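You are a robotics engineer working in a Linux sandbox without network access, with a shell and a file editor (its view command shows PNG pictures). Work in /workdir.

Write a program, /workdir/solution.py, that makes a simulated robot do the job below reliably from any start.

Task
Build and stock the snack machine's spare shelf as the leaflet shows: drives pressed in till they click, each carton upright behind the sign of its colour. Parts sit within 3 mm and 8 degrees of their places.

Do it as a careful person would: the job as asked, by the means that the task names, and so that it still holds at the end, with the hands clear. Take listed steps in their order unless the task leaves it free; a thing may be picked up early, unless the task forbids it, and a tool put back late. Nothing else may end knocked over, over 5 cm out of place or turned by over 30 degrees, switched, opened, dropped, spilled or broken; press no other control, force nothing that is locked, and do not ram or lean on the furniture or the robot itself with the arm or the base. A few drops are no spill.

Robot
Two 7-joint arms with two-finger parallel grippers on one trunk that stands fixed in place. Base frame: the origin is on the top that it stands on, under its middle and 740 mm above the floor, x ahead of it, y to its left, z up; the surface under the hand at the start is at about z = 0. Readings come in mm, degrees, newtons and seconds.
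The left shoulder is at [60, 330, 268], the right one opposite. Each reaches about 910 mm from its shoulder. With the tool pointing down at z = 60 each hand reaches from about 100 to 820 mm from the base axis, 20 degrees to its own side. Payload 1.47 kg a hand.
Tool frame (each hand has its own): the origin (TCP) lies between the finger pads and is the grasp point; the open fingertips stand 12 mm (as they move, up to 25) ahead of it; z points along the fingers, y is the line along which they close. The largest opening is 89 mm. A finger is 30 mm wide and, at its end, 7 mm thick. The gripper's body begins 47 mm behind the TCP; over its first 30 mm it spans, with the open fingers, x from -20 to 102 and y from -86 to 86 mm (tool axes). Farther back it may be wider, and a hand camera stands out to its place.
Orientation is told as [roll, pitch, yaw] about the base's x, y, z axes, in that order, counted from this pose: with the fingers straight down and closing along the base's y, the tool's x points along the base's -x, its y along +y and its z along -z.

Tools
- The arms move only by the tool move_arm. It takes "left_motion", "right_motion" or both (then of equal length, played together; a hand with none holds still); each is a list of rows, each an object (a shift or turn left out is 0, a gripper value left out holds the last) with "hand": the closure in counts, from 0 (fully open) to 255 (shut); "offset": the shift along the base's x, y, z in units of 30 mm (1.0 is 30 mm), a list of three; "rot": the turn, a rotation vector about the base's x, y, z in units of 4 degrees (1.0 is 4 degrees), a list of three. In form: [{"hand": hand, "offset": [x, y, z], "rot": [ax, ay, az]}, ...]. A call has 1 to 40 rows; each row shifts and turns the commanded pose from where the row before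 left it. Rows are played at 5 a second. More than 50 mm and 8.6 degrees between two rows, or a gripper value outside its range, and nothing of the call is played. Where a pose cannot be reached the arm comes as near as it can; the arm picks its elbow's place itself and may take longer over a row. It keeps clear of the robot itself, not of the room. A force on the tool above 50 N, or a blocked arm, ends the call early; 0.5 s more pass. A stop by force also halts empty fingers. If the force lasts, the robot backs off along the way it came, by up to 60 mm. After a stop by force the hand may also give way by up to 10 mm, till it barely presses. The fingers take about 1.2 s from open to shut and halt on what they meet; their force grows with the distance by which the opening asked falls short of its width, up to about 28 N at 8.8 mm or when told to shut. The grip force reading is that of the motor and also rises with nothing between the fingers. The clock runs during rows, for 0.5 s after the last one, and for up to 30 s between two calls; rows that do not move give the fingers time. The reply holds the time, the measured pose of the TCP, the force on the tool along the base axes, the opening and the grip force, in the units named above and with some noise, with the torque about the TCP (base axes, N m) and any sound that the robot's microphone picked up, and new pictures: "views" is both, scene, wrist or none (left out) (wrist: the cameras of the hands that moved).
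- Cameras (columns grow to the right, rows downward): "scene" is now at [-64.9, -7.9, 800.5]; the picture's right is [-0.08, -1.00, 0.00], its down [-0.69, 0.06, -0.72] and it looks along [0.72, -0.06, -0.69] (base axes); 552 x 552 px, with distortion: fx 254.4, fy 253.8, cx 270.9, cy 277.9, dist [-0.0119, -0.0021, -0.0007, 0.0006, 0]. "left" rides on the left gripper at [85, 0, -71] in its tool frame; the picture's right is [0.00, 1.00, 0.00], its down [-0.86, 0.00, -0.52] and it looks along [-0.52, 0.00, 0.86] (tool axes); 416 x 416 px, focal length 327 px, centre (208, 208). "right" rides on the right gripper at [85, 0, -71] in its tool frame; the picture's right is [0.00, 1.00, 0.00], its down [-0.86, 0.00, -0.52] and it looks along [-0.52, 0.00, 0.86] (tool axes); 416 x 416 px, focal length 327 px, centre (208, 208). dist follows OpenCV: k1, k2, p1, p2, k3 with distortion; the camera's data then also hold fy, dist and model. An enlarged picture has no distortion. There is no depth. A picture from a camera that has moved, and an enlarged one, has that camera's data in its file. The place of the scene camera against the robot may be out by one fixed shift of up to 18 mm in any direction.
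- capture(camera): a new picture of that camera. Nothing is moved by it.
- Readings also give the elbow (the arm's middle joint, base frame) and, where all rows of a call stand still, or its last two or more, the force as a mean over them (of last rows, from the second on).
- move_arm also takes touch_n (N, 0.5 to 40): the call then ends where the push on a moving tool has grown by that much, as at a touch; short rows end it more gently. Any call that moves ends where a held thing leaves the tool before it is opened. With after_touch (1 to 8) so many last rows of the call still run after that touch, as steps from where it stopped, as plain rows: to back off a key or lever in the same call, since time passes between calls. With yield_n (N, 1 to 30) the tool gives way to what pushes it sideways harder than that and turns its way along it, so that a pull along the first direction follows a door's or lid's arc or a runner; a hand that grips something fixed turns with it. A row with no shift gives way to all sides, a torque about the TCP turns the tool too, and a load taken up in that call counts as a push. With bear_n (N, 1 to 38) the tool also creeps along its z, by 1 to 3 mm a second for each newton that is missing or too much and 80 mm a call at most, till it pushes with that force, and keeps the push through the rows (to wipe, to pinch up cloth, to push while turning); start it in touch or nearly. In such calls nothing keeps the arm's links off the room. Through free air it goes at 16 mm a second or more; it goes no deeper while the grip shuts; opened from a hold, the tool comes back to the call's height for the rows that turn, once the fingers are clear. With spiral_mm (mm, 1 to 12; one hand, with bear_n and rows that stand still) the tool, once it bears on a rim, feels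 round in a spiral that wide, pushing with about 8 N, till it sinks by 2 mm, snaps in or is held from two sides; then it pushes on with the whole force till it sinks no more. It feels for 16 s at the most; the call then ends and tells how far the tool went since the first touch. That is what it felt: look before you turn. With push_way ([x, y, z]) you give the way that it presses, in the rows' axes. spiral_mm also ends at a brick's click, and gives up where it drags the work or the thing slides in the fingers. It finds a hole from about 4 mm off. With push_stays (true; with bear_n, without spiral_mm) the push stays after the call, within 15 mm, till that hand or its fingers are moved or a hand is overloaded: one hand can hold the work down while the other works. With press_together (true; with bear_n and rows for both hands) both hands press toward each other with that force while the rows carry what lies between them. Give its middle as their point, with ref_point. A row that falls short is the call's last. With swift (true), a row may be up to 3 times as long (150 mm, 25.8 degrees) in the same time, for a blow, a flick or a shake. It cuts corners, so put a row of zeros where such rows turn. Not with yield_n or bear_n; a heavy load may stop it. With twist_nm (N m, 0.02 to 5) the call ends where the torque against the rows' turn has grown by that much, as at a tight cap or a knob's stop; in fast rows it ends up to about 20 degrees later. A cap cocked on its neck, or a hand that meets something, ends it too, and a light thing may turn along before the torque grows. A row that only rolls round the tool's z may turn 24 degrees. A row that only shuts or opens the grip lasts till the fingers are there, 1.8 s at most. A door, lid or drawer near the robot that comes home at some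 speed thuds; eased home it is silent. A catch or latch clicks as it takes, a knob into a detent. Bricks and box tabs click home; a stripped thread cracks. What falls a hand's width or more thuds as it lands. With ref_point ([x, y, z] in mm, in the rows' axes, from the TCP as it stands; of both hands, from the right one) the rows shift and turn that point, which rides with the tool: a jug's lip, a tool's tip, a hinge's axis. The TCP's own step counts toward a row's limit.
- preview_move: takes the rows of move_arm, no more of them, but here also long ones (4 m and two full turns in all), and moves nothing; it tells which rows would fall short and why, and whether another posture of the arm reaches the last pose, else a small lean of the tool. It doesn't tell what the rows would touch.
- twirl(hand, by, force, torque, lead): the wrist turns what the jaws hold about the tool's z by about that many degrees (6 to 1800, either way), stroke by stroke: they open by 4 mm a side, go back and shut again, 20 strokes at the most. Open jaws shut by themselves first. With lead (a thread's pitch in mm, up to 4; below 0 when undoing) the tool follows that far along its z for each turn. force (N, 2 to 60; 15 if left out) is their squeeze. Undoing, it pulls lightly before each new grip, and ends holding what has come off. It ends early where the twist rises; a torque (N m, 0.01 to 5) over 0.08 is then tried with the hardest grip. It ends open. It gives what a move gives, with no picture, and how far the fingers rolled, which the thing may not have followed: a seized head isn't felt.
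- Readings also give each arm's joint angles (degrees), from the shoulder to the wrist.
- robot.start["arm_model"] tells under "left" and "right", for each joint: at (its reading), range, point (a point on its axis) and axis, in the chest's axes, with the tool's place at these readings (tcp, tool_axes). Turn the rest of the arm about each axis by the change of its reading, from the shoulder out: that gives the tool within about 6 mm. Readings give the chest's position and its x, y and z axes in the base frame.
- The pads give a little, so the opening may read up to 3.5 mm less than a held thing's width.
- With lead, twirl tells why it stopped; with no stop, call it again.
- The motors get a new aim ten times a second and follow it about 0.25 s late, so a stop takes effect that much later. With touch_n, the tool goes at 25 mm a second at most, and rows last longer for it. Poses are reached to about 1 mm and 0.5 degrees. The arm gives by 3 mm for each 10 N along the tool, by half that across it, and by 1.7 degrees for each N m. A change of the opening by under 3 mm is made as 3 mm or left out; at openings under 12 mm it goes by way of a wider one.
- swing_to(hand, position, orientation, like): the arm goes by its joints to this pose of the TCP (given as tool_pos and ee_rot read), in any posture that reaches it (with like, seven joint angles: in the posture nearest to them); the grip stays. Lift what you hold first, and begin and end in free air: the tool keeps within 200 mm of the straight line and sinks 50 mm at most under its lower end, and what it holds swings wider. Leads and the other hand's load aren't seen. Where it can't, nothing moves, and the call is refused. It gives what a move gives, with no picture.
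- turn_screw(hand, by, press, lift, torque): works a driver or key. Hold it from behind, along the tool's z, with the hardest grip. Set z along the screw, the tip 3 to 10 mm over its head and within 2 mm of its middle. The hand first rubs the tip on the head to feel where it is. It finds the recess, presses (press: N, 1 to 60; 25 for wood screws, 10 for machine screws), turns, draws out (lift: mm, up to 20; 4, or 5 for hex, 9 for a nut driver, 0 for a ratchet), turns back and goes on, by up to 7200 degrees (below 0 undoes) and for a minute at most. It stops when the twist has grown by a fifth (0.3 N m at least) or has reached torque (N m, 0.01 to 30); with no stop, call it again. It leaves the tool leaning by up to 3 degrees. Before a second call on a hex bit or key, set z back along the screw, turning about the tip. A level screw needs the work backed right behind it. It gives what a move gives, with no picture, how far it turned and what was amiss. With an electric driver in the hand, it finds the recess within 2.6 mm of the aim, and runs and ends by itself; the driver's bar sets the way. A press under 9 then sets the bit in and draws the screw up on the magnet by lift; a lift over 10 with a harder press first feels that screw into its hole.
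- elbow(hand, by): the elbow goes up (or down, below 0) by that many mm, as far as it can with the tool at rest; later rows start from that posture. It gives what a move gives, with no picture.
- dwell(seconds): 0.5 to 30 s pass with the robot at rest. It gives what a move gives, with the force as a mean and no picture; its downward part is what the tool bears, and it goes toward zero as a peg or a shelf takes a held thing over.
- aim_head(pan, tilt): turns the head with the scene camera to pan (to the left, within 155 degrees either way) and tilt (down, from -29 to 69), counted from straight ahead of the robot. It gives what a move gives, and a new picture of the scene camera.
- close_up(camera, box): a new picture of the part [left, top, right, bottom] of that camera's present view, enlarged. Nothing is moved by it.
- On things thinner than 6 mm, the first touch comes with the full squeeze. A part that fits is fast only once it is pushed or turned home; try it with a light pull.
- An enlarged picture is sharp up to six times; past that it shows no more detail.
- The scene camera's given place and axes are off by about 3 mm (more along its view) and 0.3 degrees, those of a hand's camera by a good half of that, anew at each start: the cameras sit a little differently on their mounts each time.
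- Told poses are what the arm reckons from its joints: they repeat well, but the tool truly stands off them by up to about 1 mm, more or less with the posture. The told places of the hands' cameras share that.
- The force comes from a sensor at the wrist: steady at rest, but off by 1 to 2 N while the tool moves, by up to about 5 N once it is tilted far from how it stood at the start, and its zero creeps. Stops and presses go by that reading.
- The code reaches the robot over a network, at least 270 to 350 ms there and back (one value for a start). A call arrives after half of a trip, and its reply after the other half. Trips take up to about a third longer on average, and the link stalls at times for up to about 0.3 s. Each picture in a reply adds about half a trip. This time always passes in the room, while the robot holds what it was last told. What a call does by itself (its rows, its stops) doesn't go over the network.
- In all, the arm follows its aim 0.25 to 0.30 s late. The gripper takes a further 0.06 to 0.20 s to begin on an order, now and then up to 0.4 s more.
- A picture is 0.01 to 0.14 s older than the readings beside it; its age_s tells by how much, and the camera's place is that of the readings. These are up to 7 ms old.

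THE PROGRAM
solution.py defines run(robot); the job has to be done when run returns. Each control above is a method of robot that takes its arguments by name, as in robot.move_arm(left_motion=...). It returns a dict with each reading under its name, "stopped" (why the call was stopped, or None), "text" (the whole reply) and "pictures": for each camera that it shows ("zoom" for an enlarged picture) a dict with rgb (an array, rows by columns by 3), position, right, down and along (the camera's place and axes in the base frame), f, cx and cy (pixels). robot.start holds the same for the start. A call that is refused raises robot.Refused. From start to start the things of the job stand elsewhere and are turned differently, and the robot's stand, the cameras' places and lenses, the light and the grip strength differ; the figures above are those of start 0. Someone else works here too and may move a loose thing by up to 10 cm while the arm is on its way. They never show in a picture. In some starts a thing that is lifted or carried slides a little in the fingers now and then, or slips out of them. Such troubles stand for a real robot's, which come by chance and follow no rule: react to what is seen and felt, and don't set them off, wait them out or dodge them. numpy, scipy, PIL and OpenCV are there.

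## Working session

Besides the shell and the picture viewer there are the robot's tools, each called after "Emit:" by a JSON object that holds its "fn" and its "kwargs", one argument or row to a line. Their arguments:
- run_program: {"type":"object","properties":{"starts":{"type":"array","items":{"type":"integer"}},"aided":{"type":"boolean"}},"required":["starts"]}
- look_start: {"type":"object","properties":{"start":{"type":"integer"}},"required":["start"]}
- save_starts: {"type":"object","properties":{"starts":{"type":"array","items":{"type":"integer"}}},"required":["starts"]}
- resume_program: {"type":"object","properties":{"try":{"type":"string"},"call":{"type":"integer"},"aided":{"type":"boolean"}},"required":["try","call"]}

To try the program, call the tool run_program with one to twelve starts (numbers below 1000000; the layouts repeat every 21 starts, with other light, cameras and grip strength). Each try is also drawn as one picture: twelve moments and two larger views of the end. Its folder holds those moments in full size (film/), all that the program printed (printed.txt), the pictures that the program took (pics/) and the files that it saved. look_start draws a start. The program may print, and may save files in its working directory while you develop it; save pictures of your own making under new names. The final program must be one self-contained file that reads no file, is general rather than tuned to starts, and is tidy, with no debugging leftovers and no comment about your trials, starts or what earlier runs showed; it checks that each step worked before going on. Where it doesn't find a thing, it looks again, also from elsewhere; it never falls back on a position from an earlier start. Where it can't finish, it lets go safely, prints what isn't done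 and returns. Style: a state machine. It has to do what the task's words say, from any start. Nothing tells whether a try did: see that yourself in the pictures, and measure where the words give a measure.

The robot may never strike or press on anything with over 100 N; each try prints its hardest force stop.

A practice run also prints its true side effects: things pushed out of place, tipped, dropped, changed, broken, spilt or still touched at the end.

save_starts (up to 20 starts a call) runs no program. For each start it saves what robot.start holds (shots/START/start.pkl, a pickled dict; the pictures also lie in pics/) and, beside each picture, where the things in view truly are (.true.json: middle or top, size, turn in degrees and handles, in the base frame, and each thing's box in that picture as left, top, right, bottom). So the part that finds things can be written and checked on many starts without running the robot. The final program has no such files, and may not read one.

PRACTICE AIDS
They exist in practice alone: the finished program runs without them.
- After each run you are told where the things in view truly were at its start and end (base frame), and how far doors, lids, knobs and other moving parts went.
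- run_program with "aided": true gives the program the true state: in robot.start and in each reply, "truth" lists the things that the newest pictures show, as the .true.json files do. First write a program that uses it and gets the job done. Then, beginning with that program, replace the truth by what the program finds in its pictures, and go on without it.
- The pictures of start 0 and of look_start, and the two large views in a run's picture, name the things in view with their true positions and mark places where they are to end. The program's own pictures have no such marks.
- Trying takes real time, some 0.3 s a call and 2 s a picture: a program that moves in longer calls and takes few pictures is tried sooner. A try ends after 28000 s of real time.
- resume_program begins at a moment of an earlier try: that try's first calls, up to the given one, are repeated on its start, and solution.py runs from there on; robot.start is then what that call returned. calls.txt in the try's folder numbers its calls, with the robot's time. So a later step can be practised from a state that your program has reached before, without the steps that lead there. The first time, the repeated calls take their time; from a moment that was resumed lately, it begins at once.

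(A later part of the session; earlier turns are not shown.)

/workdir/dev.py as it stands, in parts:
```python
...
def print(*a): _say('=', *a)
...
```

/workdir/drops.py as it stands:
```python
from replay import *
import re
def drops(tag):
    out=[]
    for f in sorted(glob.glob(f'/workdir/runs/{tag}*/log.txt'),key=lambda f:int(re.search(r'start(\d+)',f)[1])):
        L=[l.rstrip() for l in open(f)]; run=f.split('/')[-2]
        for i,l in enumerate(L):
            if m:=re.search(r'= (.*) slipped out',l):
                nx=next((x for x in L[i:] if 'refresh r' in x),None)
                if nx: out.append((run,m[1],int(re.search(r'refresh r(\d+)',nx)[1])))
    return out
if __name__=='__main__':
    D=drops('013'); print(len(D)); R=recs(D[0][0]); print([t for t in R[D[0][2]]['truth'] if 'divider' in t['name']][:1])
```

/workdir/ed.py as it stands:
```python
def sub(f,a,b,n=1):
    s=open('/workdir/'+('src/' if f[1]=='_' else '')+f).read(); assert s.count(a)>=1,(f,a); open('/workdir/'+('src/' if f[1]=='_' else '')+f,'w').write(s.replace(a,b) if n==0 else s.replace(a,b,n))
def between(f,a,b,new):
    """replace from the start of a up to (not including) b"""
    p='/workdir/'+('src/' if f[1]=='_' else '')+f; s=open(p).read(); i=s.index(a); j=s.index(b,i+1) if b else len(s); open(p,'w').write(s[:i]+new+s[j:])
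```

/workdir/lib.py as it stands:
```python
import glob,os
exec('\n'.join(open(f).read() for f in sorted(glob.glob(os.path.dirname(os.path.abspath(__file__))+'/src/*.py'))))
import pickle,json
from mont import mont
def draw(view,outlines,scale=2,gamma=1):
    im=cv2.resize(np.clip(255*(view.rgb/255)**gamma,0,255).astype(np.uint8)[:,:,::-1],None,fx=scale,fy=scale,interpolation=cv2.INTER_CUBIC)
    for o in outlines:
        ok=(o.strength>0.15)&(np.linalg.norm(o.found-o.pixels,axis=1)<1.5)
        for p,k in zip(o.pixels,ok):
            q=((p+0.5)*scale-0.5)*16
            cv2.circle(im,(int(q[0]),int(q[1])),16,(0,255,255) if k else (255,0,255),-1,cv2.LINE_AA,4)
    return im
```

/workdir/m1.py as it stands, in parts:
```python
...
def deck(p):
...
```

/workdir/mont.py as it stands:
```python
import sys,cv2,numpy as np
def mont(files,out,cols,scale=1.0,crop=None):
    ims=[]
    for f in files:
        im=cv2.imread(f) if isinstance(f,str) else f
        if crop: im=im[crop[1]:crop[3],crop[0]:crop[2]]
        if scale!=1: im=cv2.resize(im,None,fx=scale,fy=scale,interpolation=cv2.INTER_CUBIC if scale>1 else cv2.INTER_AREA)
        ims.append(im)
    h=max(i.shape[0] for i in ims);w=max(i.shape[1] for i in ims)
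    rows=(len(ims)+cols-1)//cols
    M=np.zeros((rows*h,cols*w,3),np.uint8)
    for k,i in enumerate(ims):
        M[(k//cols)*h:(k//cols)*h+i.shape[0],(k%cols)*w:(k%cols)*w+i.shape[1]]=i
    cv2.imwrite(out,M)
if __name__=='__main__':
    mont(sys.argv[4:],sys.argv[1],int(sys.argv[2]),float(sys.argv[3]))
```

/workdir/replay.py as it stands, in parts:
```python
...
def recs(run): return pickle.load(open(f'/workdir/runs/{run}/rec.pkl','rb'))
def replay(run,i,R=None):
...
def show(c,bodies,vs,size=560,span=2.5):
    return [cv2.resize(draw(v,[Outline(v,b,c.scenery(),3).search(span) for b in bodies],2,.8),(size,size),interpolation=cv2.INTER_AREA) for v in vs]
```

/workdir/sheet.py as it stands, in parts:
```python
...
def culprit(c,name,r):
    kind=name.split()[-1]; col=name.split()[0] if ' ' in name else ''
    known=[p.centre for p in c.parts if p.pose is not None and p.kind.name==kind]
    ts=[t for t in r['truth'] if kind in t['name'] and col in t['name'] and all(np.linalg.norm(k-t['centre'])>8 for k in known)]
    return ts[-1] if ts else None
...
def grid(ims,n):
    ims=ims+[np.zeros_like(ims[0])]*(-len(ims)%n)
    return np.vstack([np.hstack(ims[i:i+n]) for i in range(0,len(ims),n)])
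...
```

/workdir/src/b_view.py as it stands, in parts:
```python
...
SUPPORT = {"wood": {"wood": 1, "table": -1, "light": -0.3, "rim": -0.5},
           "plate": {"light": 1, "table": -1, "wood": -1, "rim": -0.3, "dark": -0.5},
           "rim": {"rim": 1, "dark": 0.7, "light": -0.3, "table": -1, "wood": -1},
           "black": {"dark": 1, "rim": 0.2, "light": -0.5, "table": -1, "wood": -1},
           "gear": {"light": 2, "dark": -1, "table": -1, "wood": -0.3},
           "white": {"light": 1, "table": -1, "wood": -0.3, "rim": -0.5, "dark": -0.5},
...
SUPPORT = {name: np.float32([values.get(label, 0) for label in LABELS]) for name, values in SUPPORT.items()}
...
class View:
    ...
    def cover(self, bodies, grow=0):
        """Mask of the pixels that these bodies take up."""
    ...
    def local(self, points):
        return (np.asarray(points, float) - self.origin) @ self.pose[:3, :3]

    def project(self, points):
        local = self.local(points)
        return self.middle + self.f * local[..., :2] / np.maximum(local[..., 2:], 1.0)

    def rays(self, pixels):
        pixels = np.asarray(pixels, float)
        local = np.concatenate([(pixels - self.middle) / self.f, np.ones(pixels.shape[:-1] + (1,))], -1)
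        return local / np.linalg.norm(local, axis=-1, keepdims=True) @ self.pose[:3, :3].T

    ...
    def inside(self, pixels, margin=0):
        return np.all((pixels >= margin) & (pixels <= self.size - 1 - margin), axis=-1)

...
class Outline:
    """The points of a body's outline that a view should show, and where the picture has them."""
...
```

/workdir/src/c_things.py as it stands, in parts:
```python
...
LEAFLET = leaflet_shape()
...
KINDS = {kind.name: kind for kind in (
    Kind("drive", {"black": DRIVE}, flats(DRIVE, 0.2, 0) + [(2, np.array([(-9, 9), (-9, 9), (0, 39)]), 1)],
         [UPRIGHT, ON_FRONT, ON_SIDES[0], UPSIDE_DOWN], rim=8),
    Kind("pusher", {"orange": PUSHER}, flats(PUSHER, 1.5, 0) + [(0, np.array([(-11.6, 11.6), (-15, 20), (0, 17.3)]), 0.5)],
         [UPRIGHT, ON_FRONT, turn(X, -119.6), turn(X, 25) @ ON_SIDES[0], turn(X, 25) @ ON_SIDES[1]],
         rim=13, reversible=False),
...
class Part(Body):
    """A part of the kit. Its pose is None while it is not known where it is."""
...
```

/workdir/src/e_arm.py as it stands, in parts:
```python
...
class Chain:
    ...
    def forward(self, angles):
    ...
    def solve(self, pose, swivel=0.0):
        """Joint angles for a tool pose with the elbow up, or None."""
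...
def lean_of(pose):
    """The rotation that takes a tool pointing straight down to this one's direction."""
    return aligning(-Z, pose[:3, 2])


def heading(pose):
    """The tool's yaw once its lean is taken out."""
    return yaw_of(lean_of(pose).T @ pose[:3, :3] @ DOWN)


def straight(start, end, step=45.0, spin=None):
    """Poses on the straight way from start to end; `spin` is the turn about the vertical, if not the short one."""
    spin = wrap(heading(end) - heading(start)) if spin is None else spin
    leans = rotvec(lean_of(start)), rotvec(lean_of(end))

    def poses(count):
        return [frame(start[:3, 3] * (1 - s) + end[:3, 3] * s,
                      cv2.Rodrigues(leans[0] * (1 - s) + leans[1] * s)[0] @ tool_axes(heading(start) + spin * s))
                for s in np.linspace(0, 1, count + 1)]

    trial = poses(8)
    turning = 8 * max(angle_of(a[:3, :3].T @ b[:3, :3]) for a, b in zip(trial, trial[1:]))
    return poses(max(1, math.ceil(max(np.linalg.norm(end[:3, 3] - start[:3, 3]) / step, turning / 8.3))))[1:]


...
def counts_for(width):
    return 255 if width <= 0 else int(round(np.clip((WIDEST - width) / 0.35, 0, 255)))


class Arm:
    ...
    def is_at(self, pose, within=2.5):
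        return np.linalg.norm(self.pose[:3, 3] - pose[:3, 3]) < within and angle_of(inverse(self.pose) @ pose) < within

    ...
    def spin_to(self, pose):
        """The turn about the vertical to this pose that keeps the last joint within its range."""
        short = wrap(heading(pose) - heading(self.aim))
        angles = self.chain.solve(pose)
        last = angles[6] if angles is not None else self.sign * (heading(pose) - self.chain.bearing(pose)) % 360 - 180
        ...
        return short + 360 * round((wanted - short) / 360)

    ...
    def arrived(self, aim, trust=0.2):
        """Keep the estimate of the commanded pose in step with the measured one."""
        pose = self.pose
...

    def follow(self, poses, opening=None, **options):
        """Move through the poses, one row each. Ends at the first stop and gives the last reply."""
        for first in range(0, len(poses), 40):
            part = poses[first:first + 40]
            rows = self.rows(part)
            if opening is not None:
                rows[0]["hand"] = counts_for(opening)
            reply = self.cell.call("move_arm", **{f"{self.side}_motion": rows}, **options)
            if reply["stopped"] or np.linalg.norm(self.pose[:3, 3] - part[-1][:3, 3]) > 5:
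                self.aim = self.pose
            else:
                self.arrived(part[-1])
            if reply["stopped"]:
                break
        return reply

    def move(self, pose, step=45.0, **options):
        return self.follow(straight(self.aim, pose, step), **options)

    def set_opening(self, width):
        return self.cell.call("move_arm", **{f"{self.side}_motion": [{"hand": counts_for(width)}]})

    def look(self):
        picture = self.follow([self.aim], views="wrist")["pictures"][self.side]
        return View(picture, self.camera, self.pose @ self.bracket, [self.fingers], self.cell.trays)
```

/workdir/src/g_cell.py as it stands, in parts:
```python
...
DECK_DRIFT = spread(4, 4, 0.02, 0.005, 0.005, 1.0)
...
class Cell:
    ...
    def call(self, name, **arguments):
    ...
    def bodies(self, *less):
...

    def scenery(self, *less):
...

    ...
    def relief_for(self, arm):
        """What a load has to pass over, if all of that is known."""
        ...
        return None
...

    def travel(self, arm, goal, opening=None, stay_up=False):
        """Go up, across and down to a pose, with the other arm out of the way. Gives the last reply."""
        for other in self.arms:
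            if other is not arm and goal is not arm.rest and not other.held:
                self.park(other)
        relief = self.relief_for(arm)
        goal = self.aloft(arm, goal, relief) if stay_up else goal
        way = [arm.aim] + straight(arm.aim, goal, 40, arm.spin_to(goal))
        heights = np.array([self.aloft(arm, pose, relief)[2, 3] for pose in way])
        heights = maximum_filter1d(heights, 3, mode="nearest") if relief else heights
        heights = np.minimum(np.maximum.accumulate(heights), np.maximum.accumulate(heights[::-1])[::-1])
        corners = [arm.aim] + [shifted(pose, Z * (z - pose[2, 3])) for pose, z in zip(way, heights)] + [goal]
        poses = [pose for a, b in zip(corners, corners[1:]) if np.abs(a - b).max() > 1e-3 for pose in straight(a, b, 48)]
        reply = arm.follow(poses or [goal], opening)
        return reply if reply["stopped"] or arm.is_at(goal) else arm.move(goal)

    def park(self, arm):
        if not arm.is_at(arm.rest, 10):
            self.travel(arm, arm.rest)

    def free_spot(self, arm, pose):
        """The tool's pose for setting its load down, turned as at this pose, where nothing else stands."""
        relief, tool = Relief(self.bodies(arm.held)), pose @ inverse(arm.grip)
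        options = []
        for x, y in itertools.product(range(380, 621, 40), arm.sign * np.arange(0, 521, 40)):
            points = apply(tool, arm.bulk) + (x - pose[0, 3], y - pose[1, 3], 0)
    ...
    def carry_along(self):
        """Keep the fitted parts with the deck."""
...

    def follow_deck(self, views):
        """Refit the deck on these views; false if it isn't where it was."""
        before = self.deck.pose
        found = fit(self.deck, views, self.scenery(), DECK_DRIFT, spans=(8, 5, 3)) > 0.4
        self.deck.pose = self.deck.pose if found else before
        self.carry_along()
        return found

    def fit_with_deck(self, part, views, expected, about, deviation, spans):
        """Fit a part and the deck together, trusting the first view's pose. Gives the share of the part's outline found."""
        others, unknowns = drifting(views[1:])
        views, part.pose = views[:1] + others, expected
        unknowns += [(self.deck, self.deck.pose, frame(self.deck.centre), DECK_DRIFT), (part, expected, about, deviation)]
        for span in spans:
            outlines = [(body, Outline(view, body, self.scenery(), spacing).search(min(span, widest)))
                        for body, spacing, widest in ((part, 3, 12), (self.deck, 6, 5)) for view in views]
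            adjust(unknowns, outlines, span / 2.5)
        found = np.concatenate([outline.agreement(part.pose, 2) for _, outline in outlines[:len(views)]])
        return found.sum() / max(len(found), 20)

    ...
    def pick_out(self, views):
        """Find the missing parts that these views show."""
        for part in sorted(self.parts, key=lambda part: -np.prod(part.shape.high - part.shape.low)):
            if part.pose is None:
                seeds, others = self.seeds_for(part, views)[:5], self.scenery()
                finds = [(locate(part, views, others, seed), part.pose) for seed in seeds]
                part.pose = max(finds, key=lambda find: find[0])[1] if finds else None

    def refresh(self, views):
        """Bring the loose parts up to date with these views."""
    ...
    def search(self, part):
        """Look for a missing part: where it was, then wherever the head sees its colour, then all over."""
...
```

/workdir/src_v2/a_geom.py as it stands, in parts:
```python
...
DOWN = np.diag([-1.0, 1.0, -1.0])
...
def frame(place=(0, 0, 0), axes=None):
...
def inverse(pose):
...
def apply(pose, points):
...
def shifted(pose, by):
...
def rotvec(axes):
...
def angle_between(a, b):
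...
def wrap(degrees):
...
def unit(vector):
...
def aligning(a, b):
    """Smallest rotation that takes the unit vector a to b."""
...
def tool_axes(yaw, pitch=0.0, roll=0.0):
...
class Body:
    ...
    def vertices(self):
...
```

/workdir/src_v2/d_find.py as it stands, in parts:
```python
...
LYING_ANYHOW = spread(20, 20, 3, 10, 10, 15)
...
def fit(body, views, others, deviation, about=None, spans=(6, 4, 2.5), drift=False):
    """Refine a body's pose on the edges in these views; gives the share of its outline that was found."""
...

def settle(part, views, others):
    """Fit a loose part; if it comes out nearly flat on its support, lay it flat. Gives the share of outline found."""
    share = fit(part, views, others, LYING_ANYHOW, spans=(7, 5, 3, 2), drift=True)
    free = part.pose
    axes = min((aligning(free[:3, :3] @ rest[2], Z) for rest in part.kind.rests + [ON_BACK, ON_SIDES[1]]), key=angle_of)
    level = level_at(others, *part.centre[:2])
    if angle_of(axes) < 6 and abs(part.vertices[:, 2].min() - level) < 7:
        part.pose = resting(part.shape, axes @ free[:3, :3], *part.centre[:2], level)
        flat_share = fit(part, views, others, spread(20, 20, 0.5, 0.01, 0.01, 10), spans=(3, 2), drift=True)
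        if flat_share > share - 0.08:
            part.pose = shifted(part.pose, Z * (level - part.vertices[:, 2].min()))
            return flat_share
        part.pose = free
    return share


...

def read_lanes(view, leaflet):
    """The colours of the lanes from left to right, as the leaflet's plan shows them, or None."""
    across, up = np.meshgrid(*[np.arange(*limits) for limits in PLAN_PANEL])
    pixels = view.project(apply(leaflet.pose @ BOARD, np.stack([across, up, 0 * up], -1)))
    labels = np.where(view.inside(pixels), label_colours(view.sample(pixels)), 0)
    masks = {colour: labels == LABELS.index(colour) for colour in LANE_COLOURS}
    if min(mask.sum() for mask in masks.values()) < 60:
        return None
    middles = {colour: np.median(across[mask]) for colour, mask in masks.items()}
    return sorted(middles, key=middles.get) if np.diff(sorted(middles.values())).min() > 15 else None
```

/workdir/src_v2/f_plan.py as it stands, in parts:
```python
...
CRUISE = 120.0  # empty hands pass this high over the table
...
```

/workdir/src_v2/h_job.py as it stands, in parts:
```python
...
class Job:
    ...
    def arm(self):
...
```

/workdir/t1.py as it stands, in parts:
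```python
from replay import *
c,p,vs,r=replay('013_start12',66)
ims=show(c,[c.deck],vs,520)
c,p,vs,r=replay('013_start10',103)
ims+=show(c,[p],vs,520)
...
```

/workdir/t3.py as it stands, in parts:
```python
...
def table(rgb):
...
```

View /tmp/s.png

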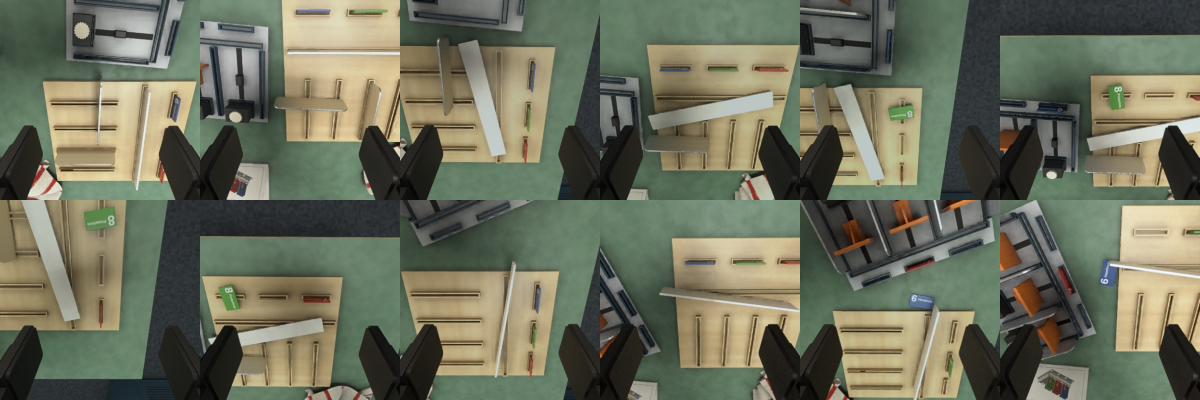

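```bash
cd /workdir && python3 - <<'EOF'
from ed import *
between('e_arm.py','def straight(','    trial = poses(8)','''def straight(start, end, step=45.0, spin=None, about=None):
    """Poses on the straight way from start to end, or on the arc about a point.

    `spin` is the turn about the vertical, if not the short one.
    """
    spin = wrap(heading(end) - heading(start)) if spin is None else spin
    leans = rotvec(lean_of(start)), rotvec(lean_of(end))

    def place(share):
        line = start[:3, 3] * (1 - share) + end[:3, 3] * share
        if about is None:
            return line
        radius = math.dist(start[:2, 3], about[:2]) * (1 - share) + math.dist(end[:2, 3], about[:2]) * share
        return (*about[:2] + radius * unit(line[:2] - about[:2]), line[2])

    def poses(count):
        return [frame(place(s), cv2.Rodrigues(leans[0] * (1 - s) + leans[1] * s)[0] @ tool_axes(heading(start) + spin * s))
                for s in np.linspace(0, 1, count + 1)]

''')
between('e_arm.py','    def follow(self','    def move(self','''    def follow(self, poses, opening=None, **options):
        """Move through the poses, one row each. Ends at a stop or where the arm falls short; gives the last reply."""
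        poses = straight(self.aim, poses[0], 49) + poses[1:]
        for first in range(0, len(poses), 40):
            part = poses[first:first + 40]
            rows = self.rows(part)
            if opening is not None:
                rows[0]["hand"] = counts_for(opening)
            reply = self.cell.call("move_arm", **{f"{self.side}_motion": rows}, **options)
            if reply["stopped"] or not self.is_at(part[-1], 5):
                self.aim = self.pose
                break
            self.arrived(part[-1])
        return reply

    def swing(self, pose):
        """Go by the joints to this pose, with the elbow straight up, so high that the hand doesn't dip on the way."""
        angles, now = self.chain.solve(pose), self.read("joint angles")
        if angles is None:
            return
        lowest = min(apply(self.chain.forward(now + share * (angles - now))[0], self.bulk)[:, 2].min()
                     for share in np.linspace(0, 1, 9))
        rise = Z * max(0.0, CRUISE - 8 - lowest)
        if rise.any():
            self.move(shifted(self.aim, rise))
        orientation = Rotation.from_matrix(pose[:3, :3] @ DOWN).as_euler("xyz", degrees=True)
        self.cell.call("swing_to", hand=self.side, position=(pose[:3, 3] + rise).tolist(),
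                       orientation=orientation.tolist(), like=angles.tolist())
        self.arrived(shifted(pose, rise))

    def square_up(self):
        """Left to itself the elbow wanders aside: bring it back up while the hand is empty and aloft."""
        angles, now = self.chain.solve(self.aim), self.read("joint angles")
        aloft = apply(self.aim, self.bulk)[:, 2].min() > CRUISE - 8
        if aloft and not self.held and angles is not None and abs(now[2]) > 25 and abs(angles[6] - now[6]) < 90:
            self.swing(self.aim)

''')
between('g_cell.py','    def travel(self','    def park(self','''    def travel(self, arm, goal, opening=None, stay_up=False):
        """Go up, across and down to a pose, with the other arm out of the way. Tells whether the hand got there."""
        for other in self.arms:
            if other is not arm and goal is not arm.rest and not other.held:
                self.park(other)
        arm.square_up()
        relief = self.relief_for(arm)
        goal = self.aloft(arm, goal, relief) if stay_up else goal
        way = [arm.aim] + straight(arm.aim, goal, 40, arm.spin_to(goal), None if arm.held else arm.chain.shoulder)
        heights = np.array([self.aloft(arm, pose, relief)[2, 3] for pose in way])
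        heights = maximum_filter1d(heights, 3, mode="nearest") if relief else heights
        heights = np.minimum(np.maximum.accumulate(heights), np.maximum.accumulate(heights[::-1])[::-1])
        corners = [arm.aim] + [shifted(pose, Z * (z - pose[2, 3])) for pose, z in zip(way, heights)] + [goal]
        poses = [pose for a, b in zip(corners, corners[1:]) if np.abs(a - b).max() > 1e-3 for pose in straight(a, b, 48)]
        if arm.follow(poses or [goal], opening)["stopped"]:
            return False
        if not arm.is_at(goal, 12):
            arm.move(self.aloft(arm, arm.aim))
            arm.swing(self.aloft(arm, goal))
        arm.square_up()
        if not arm.is_at(goal) and math.dist(arm.pose[:2, 3], goal[:2, 3]) < 15:
            arm.move(goal)
        return arm.is_at(goal, 5)

''')
between('g_cell.py','    def follow_deck(self','    def fit_with_deck(','''    def follow_deck(self, views):
        """Refit the deck on these views; false if it isn't where it was."""
        before, fits = self.deck.pose, []
        for shift in (0 * X, 7 * Y, -7 * Y, 7 * X, -7 * X):
            self.deck.pose = before @ frame(shift)
            self.carry_along()
            fits.append((fit(self.deck, views, self.scenery(), DECK_DRIFT, spans=(7, 4, 3)), self.deck.pose))
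            if fits[0][0] > 0.72:
                break
        share, pose = max(fits, key=lambda found: found[0])
        self.deck.pose = pose if share > 0.5 else before
        self.carry_along()
        return share > 0.5

''')
sub('d_find.py','def read_lanes(','''class Traces:
    """What a view shows, pixel by pixel, of the edges and the face of a plate that could be anywhere."""

    BINS = 12

    def __init__(self, view, material, known):
        self.view = view
        level = cv2.blur(view.rgb.mean(-1), (5, 5))[..., None] + 40
        slopes = np.stack([cv2.Sobel(view.rgb, -1, *order) / (8 * level) for order in ((1, 0), (0, 1))], -1)
        angles = np.arange(self.BINS) * math.pi / self.BINS
        across = np.moveaxis(np.linalg.norm(slopes @ np.float32([-np.sin(angles), np.cos(angles)]), axis=2), -1, 0)
        edges = np.clip((across - 2 * np.roll(across, self.BINS // 2, 0) - 0.015) / 0.04, 0, 1)
        edges = np.array([cv2.dilate(layer, np.ones((3, 3), np.uint8)) for layer in edges])
        self.explained = self.known_edges(known)
        self.hidden = view.cover(view.extra, grow=4)
        shown = np.where(view.cover([body for body in known if isinstance(body, Part)]), 0.4, 1) * ~self.hidden
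        self.edges = np.float32(np.where(shown < 1, np.maximum(2 * edges - 1, -shown), 2 * edges - 1) - 0.7 * edges * self.explained)
        self.edges *= ~self.hidden
        plain = material in ("steel", "white")
        rough = np.clip((across.max(0) - 0.03) / 0.04, 0, 1)
        self.face = np.float32(shown * (SUPPORT[material][view.labels] * (0.4 if plain else 1) - 2 * rough * plain))

    def bin_of(self, along):
        return np.round(np.arctan2(along[..., 1], along[..., 0]) / math.pi * self.BINS).astype(int) % self.BINS

    def known_edges(self, bodies):
        """For each direction, the pixels near an edge of these bodies."""
        layers = np.zeros((self.BINS, *self.view.rgb.shape[:2]), np.uint8)
        for body in bodies:
            planes, eye = body.shape.edge_planes, apply(inverse(body.pose), self.view.origin)
            ends = body.vertices[body.shape.edges[(planes[..., :3] @ eye + planes[..., 3] > 0).any(1)]]
            for a, b in self.view.project(ends[self.view.local(ends)[..., 2].min(1) > 30]):
                cv2.line(layers[self.bin_of(b - a)], np.int32(a.round()), np.int32(b.round()), 1, 4)
        return layers | np.roll(layers, 1, 0) | np.roll(layers, -1, 0)

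    def lines(self, count):
        """The ends, as rays, of the longest straight edges; those that nothing known explains come first."""
        detector = cv2.createLineSegmentDetector(cv2.LSD_REFINE_STD, 1.0, quant=1.2)
        found = [detector.detect(np.uint8(layer.clip(0, 255)))[0] for layer in cv2.split(self.view.rgb)]
        ends = np.vstack([np.zeros((0, 2, 2))] + [lines.reshape(-1, 2, 2) for lines in found if lines is not None])
        along = ends[:, 1] - ends[:, 0]
        points = ends[:, :1] + along[:, None] * np.linspace(0.1, 0.9, 9)[:, None]
        worth = np.linalg.norm(along, axis=1) * self.read(self.edges, points, self.bin_of(along)[:, None]).mean(1)
        chosen = []
        for index in np.argsort(-worth):
            if len(chosen) < count and worth[index] > 7 and all(
                    np.abs(np.sort(ends[index], 0) - np.sort(ends[other], 0)).max() > 5 for other in chosen):
                chosen.append(index)
        return self.view.rays(ends[chosen])

    def read(self, layers, pixels, *layer):
        cells = np.clip(pixels + 0.5, 0, self.view.size - 1).astype(np.int32)
        return layers[(*layer, cells[..., 1], cells[..., 0])] * self.view.inside(pixels)

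    def score(self, centres, lengths, heights):
        """How well rectangles, given by their middles and half sides, suit the picture."""
        signs = np.array([(-1, -1), (1, -1), (1, 1), (-1, 1)])
        corners = self.view.project(centres[:, None] + signs[:, :1] * lengths[:, None] + signs[:, 1:] * heights[:, None])
        sides = np.roll(corners, -1, 1) - corners
        points = corners[:, :, None] + sides[:, :, None] * np.linspace(0.1, 0.9, 8)[:, None]
        outline = self.read(self.edges, points, self.bin_of(sides)[..., None]).mean(2) @ (0.3, 0.2, 0.3, 0.2)
        spots = np.array([((1 - a) * (1 - b), a * (1 - b), a * b, (1 - a) * b)
                          for a in np.linspace(0.08, 0.92, 7) for b in (0.25, 0.5, 0.75)])
        breadth = np.abs(sides[:, 0, 0] * sides[:, 1, 1] - sides[:, 0, 1] * sides[:, 1, 0]) / np.linalg.norm(sides[:, 0], axis=1).clip(1)
        return outline + self.read(self.face, spots @ corners).mean(1) * np.clip((breadth - 6) / 12, 0, 1)


def edges_in_space(first, second):
    """The lines, as pairs of end points, on which the straight edges of two views meet just over the table."""
    for a, b in itertools.product(first.lines(45), second.lines(45)):
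        normals = [unit(np.cross(*rays)) for rays in (a, b)]
        if np.linalg.norm(np.cross(*normals)) > 0.08:
            along, gap = unit(np.cross(*normals)), second.view.origin - first.view.origin
            ends = np.vstack([first.view.origin + a * (gap @ normals[1] / (a @ normals[1]))[:, None],
                              second.view.origin - b * (gap @ normals[0] / (b @ normals[0]))[:, None]])
            at = ends @ along
            if -6 < ends[:, 2].min() and ends[:, 2].max() < 135 and np.ptp(at[:2]) + np.ptp(at[2:]) > 1.3 * np.ptp(at):
                yield ends[at.argmin()], ends[at.argmax()]


def plates_along(line, size):
    """All the rectangles of this size that have the line in one of their sides, as middles and half sides."""
    along, seen = unit(line[1] - line[0]), np.linalg.norm(line[1] - line[0])
    for side, depth in (size, size[::-1]):
        if 0.3 * side < seen < side + 8:
            rolls = np.linspace(0, 2 * math.pi, int(1.6 * depth), endpoint=False)[:, None]
            out = np.hstack([np.cos(rolls), np.sin(rolls)]) @ aligning(Z, along)[:, :2].T * depth / 2
            for slide in np.linspace(-1, 1, 2 * int(abs(side - seen) / 8) + 3) * (abs(side - seen) / 2 + 1):
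                halves = [np.broadcast_to(along * side / 2, out.shape), out]
                yield np.stack([np.mean(line, 0) + slide * along + out, *(halves if side == size[0] else halves[::-1])], 1)


def locate_plate(part, views, others):
    """Find a thin part in any attitude, from its straight edges. Gives the evidence for it, or 0."""
    traces = [Traces(view, part.colour, others) for view in views]
    size = (part.shape.high - part.shape.low)[[0, 2]]
    plates = np.vstack([np.zeros((0, 3, 3))] + [plates for pair in itertools.combinations(traces, 2)
                                                for line in edges_in_space(*pair) for plates in plates_along(line, size)])
    foot = plates[:, 0, 2] - np.abs(plates[:, 1:, 2]).sum(1)
    plates = plates[(foot > -6) & (foot < 75)]

    def score(plates):
        return np.mean([trace.score(*plates.transpose(1, 0, 2)) for trace in traces], axis=0)

    scores = np.concatenate([score(some) for some in np.array_split(plates, len(plates) // 20000 + 1)])
    best = (0, None)
    for _ in range(min(5, len(plates))):
        centre, length, height = plates[np.argmax(scores)]
        if scores.max() < 0.1:
            break
        scores[np.linalg.norm(np.abs(plates) - np.abs(plates[np.argmax(scores)]), axis=2).max(1) < 7] = -1
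        part.pose = frame(centre - height, np.column_stack([unit(length), unit(np.cross(height, length)), unit(height)]))
        share = fit(part, views, others, LYING_ANYHOW, spans=(5, 3, 2), drift=True)
        worth = score(np.array([[part.centre, *(part.pose[:3, [0, 2]] * size / 2).T]]))[0] + share
        if share > 0.6 and worth > max(best[0], 1.0):
            best = worth, part.pose
    part.pose = best[1]
    return best[0]


def read_lanes(''')
EOF
cat > tplate.py <<'EOF'
from sheet import *
import time
ims=[]; cache={}
for k,(run,name,i) in enumerate(drops('013')):
    if not re.search('divider|guard|sign',name) or len(sys.argv)>1 and str(k) not in sys.argv[1:]: continue
    R=cache.get(run) or recs(run); cache[run]=R
    c,_,vs,r=replay(run,i,R); t=culprit(c,name,r)
    p=next(p for p in c.parts if p.name==name and p.pose is None); t0=time.time()
    e=locate_plate(p,vs,c.scenery())
    err=None if p.pose is None else p.centre-t['centre']
    print(k,name[-7:],'%.2f'%e,err,'%.0fs'%(time.time()-t0),end=' | ',flush=True)
    if err is None or np.linalg.norm(err)>3.5 or len(sys.argv)>1:
        im=np.hstack(show(c,[p] if p.pose is not None else [],vs,380)); cv2.putText(im,str(k),(3,16),0,.6,(0,255,255),2); ims.append(im)
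if ims: cv2.imwrite('/tmp/s.png',grid(ims,2))
EOF
python3 tplate.py
```

```text
Traceback (most recent call last):
  File "/workdir/tplate.py", line 5, in <module>
    if not re.search('divider|guard|sign',name) or len(sys.argv)>1 and str(k) not in sys.argv[1:]: continue
                                                       ^^^
NameError: name 'sys' is not defined. Did you forget to import 'sys'?
```

```bash
cd /workdir && sed -i '1s/.*/import glob,os,sys,time,re/' lib.py && python3 tplate.py
```

```text
0 divider 2.21 [ 0.4 -0.2 -1.6] 1s | 1 divider 2.22 [ 0.5 -0.1 -1. ] 1s | 2 guard 2.36 [ 0.5  0.3 -0.3] 1s | 5 guard 1.33 [1.5 0.2 1.3] 1s | 6 ue sign 2.55 [ 1.6 -0.3  0.8] 1s | 10 divider 2.26 [ 0.   0.3 -0.7] 1s | 11 guard 1.26 [-191.6   44.9  -22.3] 2s | 12 ue sign 1.94 [-0.9 -0.5 -2.9] 1s | 18 divider 2.28 [-0.7 -0.2 -0.5] 1s | 19 divider 1.70 [-0.9 -0.7 -1.6] 1s | 20 guard 1.42 [-0.1  0.  -0.4] 1s | 21 en sign 0.00 None 1s | 25 divider 0.00 None 1s | 26 divider 2.13 [  0.9 -71.1 -17.3] 1s | 27 guard 2.31 [ 0.1  0.1 -0.9] 2s | 29 divider 1.64 [-0.2  1.3 -1.1] 1s | 30 ed sign 2.09 [-0.9  8.4 16.6] 1s | 36 divider 2.33 [ 0.8 -0.2 -1.7] 1s | 37 divider 1.43 [  9.5 170.5 -13.4] 1s | 41 divider 2.17 [ 0.1 -0.5  0.4] 1s | 42 divider 1.55 [ 0.1  0.1 -0.3] 1s | 43 guard 2.26 [ 0.2 -0.5 -0.4] 1s | 47 divider 2.32 [ 0.9 -0.8 -1.6] 1s | 48 divider 1.70 [-0.2 -1.3 -7.8] 1s | 49 guard 2.31 [-0.5 -0.8 -0.7] 2s | 50 en sign 2.67 [ 0.8 -1.6 -0.5] 1s | 51 ed sign 0.00 None 1s | 53 divider 1.96 [-0.6  0.4  0.3] 1s | 54 guard 2.38 [-1.  -0.1 -1.3] 2s | 55 ed sign 0.00 None 1s | 59 guard 2.34 [-0.4  0.3 -0.3] 2s | 60 ue sign 2.66 [-0.   0.2 -1.4] 1s | 61 en sign 2.48 [-0.1 -0.9 -2.6] 1s | 
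```

View /tmp/s.png

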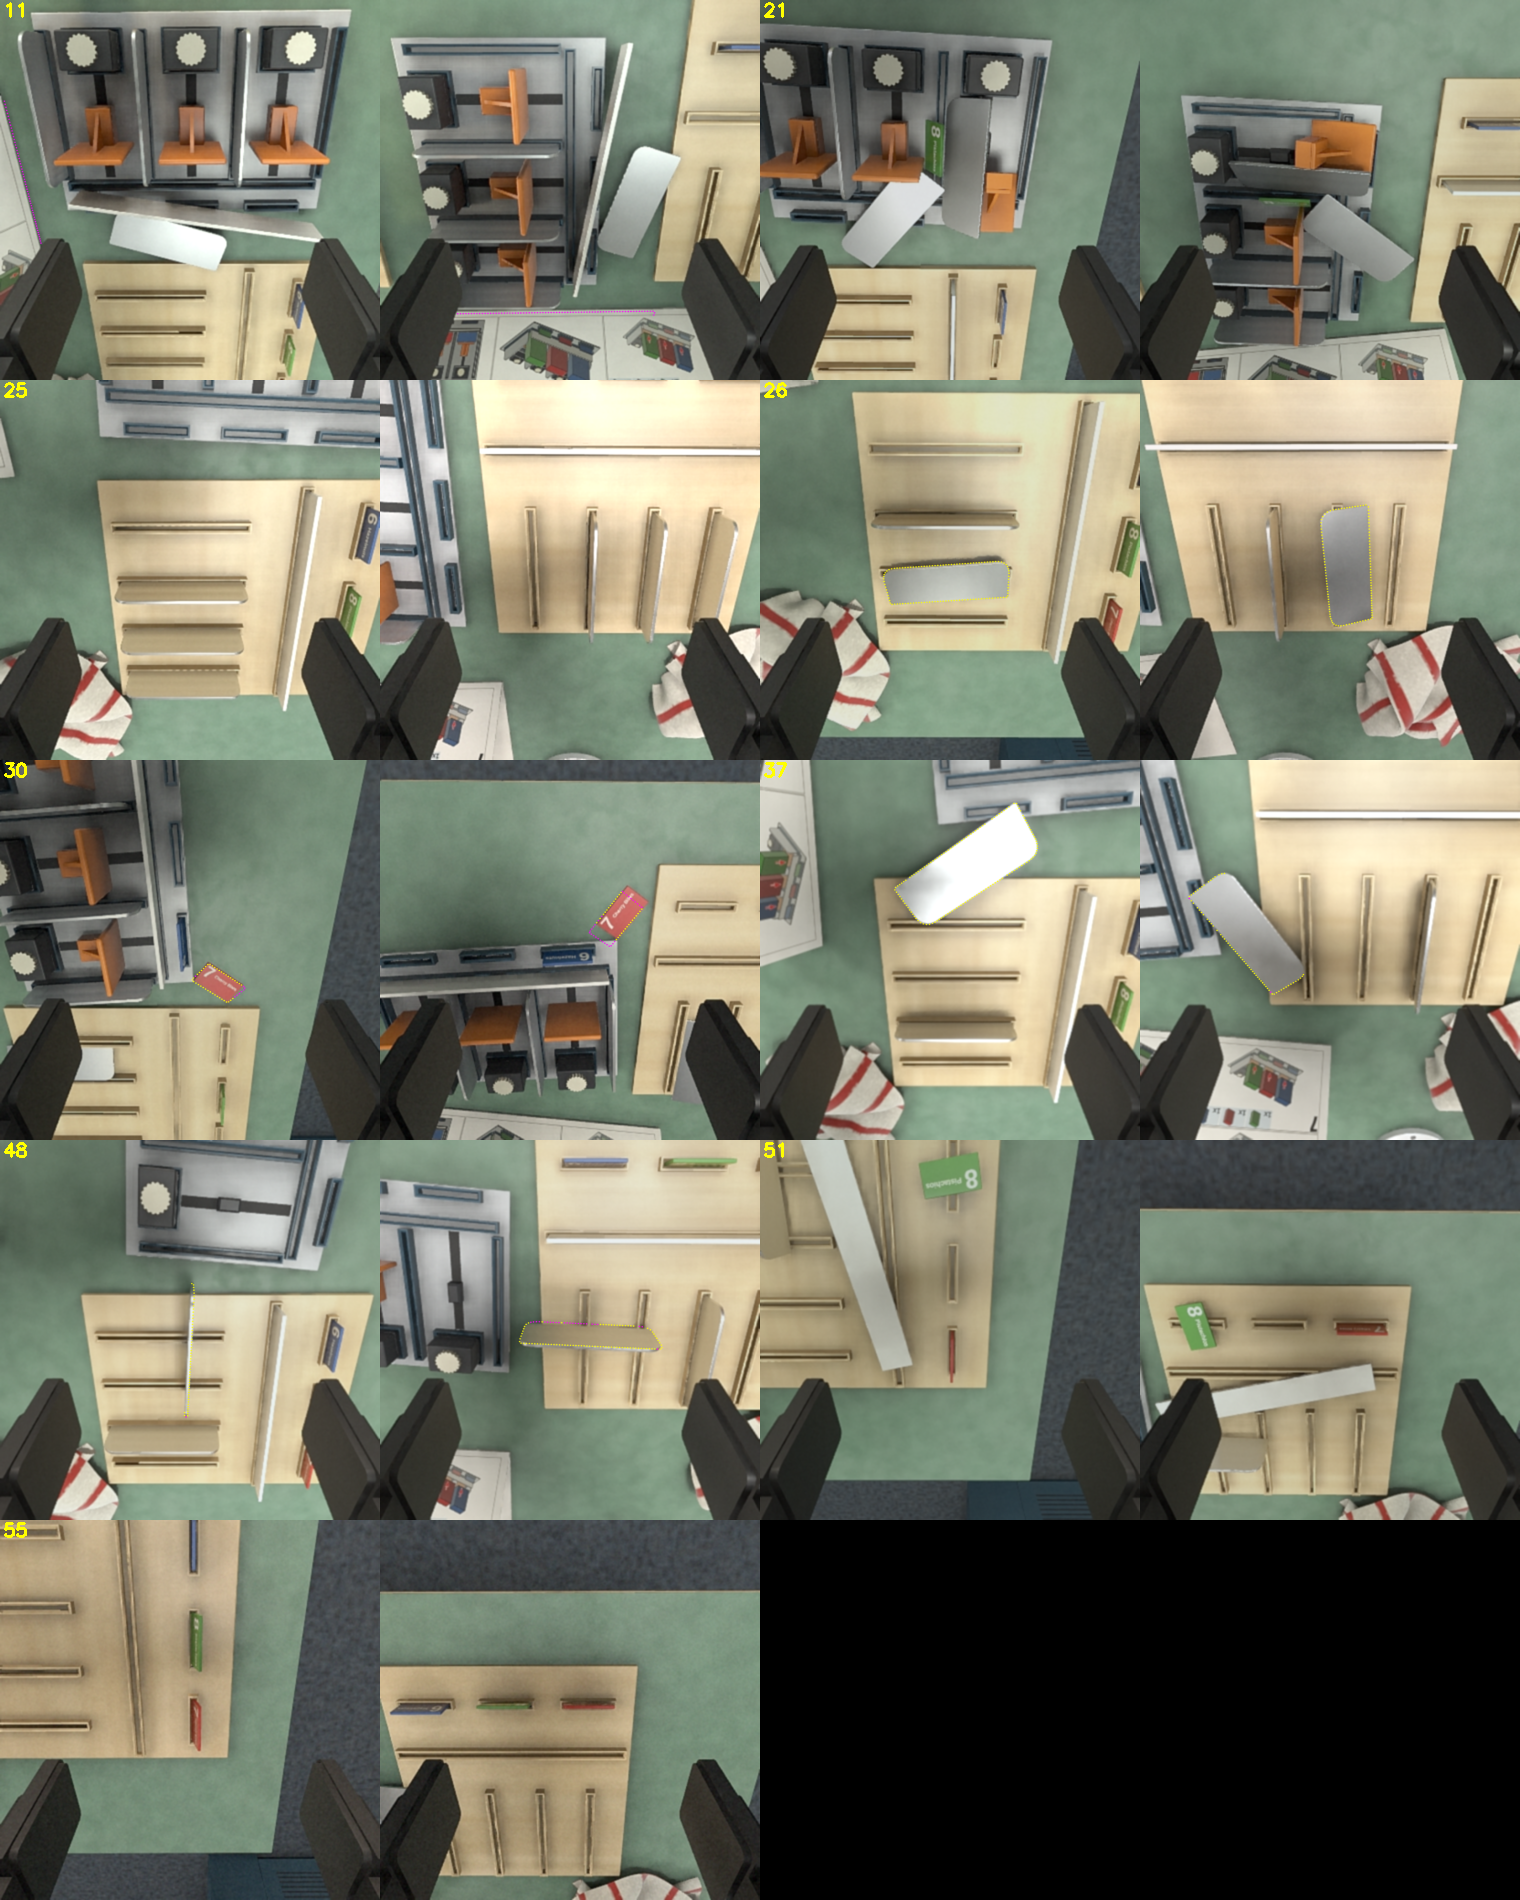

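```bash
cd /workdir && python3 - <<'EOF'
from ed import *
sub('d_find.py','''        self.hidden = view.cover(view.extra, grow=4)
        shown = np.where(view.cover([body for body in known if isinstance(body, Part)]), 0.4, 1) * ~self.hidden
        self.edges = np.float32(np.where(shown < 1, np.maximum(2 * edges - 1, -shown), 2 * edges - 1) - 0.7 * edges * self.explained)
        self.edges *= ~self.hidden
''','''        hidden = view.cover(view.extra + [body for body in known if body.shape is LEAFLET], grow=5)
        shown = np.where(view.cover([body for body in known if isinstance(body, Part)]), 0.4, 1) * ~hidden
        self.edges = np.float32((np.maximum(2 * edges - 1, -shown) - 0.7 * edges * self.known_edges(known)) * ~hidden)
''')
sub('d_find.py','''        self.explained = self.known_edges(known)
''','')
sub('d_find.py','''        if share > 0.6 and worth > max(best[0], 1.0):''','''        if share > 0.6 and worth > max(best[0], 1.0) and not sunk(part, others):''')
sub('d_find.py','def settle(part','''def sunk(part, others):
    """Whether a part at this pose would reach well into something else."""
    points = apply(part.pose, part.shape.skin)
    return any(body.shape.gap(apply(inverse(body.pose), points), 1) < -4.5 for body in others)


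def settle(part''')
EOF
cat > tneg.py <<'EOF'
from sheet import *
out=[]
for run in ('013_start1','013_start6','013_start10','013_start13','013_start15','013_start16','013_start18','012_start2','012_start5','012_start11'):
    R=recs(run); ids=[i for i,r in enumerate(R) if r['name']=='refresh' and len(r['views'])==2][2:]
    if run<'013': ids=[i for i,r in enumerate(R) if r['name']=='follow_deck' and len(r['views'])==2]
    for i in ids[:14:3]:
        c,_,vs,r=replay(run,i,R); 
        for name,col in (('divider','steel'),('guard','white'),('sign','blue')):
            if any(p.pose is None and p.kind.name==name for p in c.parts): continue
            p=Part(KINDS[name],col); e=locate_plate(p,vs,c.scenery()); out.append(e)
            if e: print(run,i,name,'%.2f'%e,p.centre,p.pose[2,:3],end=' | ')
print(len(out))
EOF
python3 tplate.py 11 5 48; python3 tneg.py
cat > tsolid.py <<'EOF'
from sheet import *
ims=[]; cache={}
for k,(run,name,i) in enumerate(drops('013')):
    if re.search('divider|guard|sign',name) or len(sys.argv)>1 and str(k) not in sys.argv[1:]: continue
    R=cache.get(run) or recs(run); cache[run]=R
    c,_,vs,r=replay(run,i,R); t=culprit(c,name,r)
    if not t: continue
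    p=next(p for p in c.parts if p.name==name and p.pose is None); t0=time.time()
    c.parts=[q for q in c.parts if q.pose is not None or q is p]; c.refresh(vs)
    err=None if p.pose is None else np.linalg.norm(p.centre-t['centre'])
    print(k,name[-6:],None if err is None else '%.1f tilt %.0f/%d'%(err,angle_between(p.pose[:3,2],Z),t['tilt']),'%.0fs'%(time.time()-t0),end=' | ',flush=True)
    if err is None or err>3.5 or len(sys.argv)>1:
        im=np.hstack(show(c,[p] if p.pose is not None else [],vs,380)); cv2.putText(im,str(k),(3,16),0,.6,(0,255,255),2); ims.append(im)
if ims: cv2.imwrite('/tmp/s.png',grid(ims,2))
EOF
python3 tsolid.py
```

```text
5 guard 1.33 [1.5 0.2 1.3] 2s | 11 guard 1.41 [-0.4  0.3 -0.8] 2s | 48 divider 1.70 [-0.2 -1.3 -7.8] 1s | 013_start1 94 divider 1.36 [ 591.6 -202.7   54.7] [-0.1  0.2  1. ] | 013_start6 18 sign 1.19 [567.5 197.5  38.2] [-0.1 -1.   0. ] | 013_start6 86 guard 1.09 [532.5  95.3  16.1] [ 0.1  0.8 -0.6] | 013_start6 91 divider 1.12 [465.8 -62.2  30.6] [ 0.   0.2 -1. ] | 013_start6 101 divider 1.39 [510.5 -60.7  67.5] [-0.  -0.3 -1. ] | 013_start10 92 guard 1.04 [ 542.3 -275.1   25.2] [-0.  -0.1 -1. ] | 013_start13 29 divider 1.01 [437.2 -95.6  46.9] [ 0.  -0.5  0.8] | 013_start13 76 guard 1.01 [482.  -76.7  19.6] [-0.   0.8  0.6] | 013_start13 76 sign 1.02 [468.  -77.9  79.1] [ 0.  -0.3  0.9] | 013_start18 103 guard 1.17 [ 498.8 -155.3   23.8] [ 0. -0.  1.] | 013_start18 109 divider 1.15 [ 707.5 -114.4   23.6] [-0.   0.1  1. ] | 012_start5 343 divider 1.06 [ 546.9 -108.3   71.9] [0.  0.1 1. ] | 64
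4 pusher 2.8 tilt 1/1 0s | 7 carton 1.9 tilt 0/0 2s | 8 drive 0.5 tilt 0/0 2s | 9 pusher 1.9 tilt 74/75 1s | 13 carton 0.7 tilt 90/90 1s | 14 carton 0.8 tilt 90/90 1s | 15 drive 0.4 tilt 90/90 2s | 16 pusher 2.3 tilt 74/75 1s | 17 pusher 2.0 tilt 75/76 1s | 22 carton 0.8 tilt 0/0 0s | 24 pusher 1.7 tilt 89/90 0s | 28 pusher 1.1 tilt 90/90 1s | 31 carton 1.7 tilt 0/0 0s | 32 carton 1.1 tilt 0/0 1s | 33 carton 2.2 tilt 90/90 1s | 34 pusher 3.5 tilt 72/72 1s | 35 pusher 0.6 tilt 0/0 0s | 38 carton 2.6 tilt 83/97 1s | 39 drive 0.8 tilt 90/90 2s | 40 drive 2.7 tilt 0/0 3s | 44 carton 4.8 tilt 90/90 1s | 45 carton 1.8 tilt 2/2 1s | 46 pusher None 1s | 52 pusher 0.3 tilt 0/0 0s | 56 carton 1.5 tilt 9/10 1s | 57 carton 0.7 tilt 0/0 0s | 58 pusher 1.1 tilt 0/0 0s | 
```

```bash
cd /workdir && python3 - <<'EOF'
from ed import *
sub('d_find.py','worth > max(best[0], 1.0)','worth > max(best[0], 1.22)')
sub('g_cell.py','''            if part.pose is None:
                seeds, others''','''            if part.pose is None and part.kind.thin:
                locate_plate(part, views, self.scenery())
            elif part.pose is None:
                seeds, others''')
EOF
sed -i 's/im=np.hstack(show(c,\[p\] if p.pose is not None else \[\],vs,380))/im=np.hstack([zoomed(c,p,v,t) for v in vs])/; s/grid(ims,2)/grid(ims,3)/' tsolid.py
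cat >> sheet.py <<'EOF'
def zoomed(c,p,v,t,size=250):
    im=draw(v,[Outline(v,p,c.scenery(),3).search(2.5)] if p.pose is not None else [],3,.8); m=v.project(np.array(t['centre']))*3; h=3*v.f*(p.shape.radius+15)/v.local(np.array(t['centre']))[2]
    return cv2.resize(cv2.getRectSubPix(im,(int(2*h),int(2*h)),tuple(map(float,m))),(size,size),interpolation=cv2.INTER_AREA)
EOF
python3 tsolid.py 46 44 34 40 4 38
```

```text
4 pusher 2.8 tilt 1/1 0s | 34 pusher 3.5 tilt 72/72 0s | 38 carton 2.6 tilt 83/97 1s | 40 drive 2.7 tilt 0/0 3s | 44 carton 4.8 tilt 90/90 1s | 46 pusher None 1s | 
```

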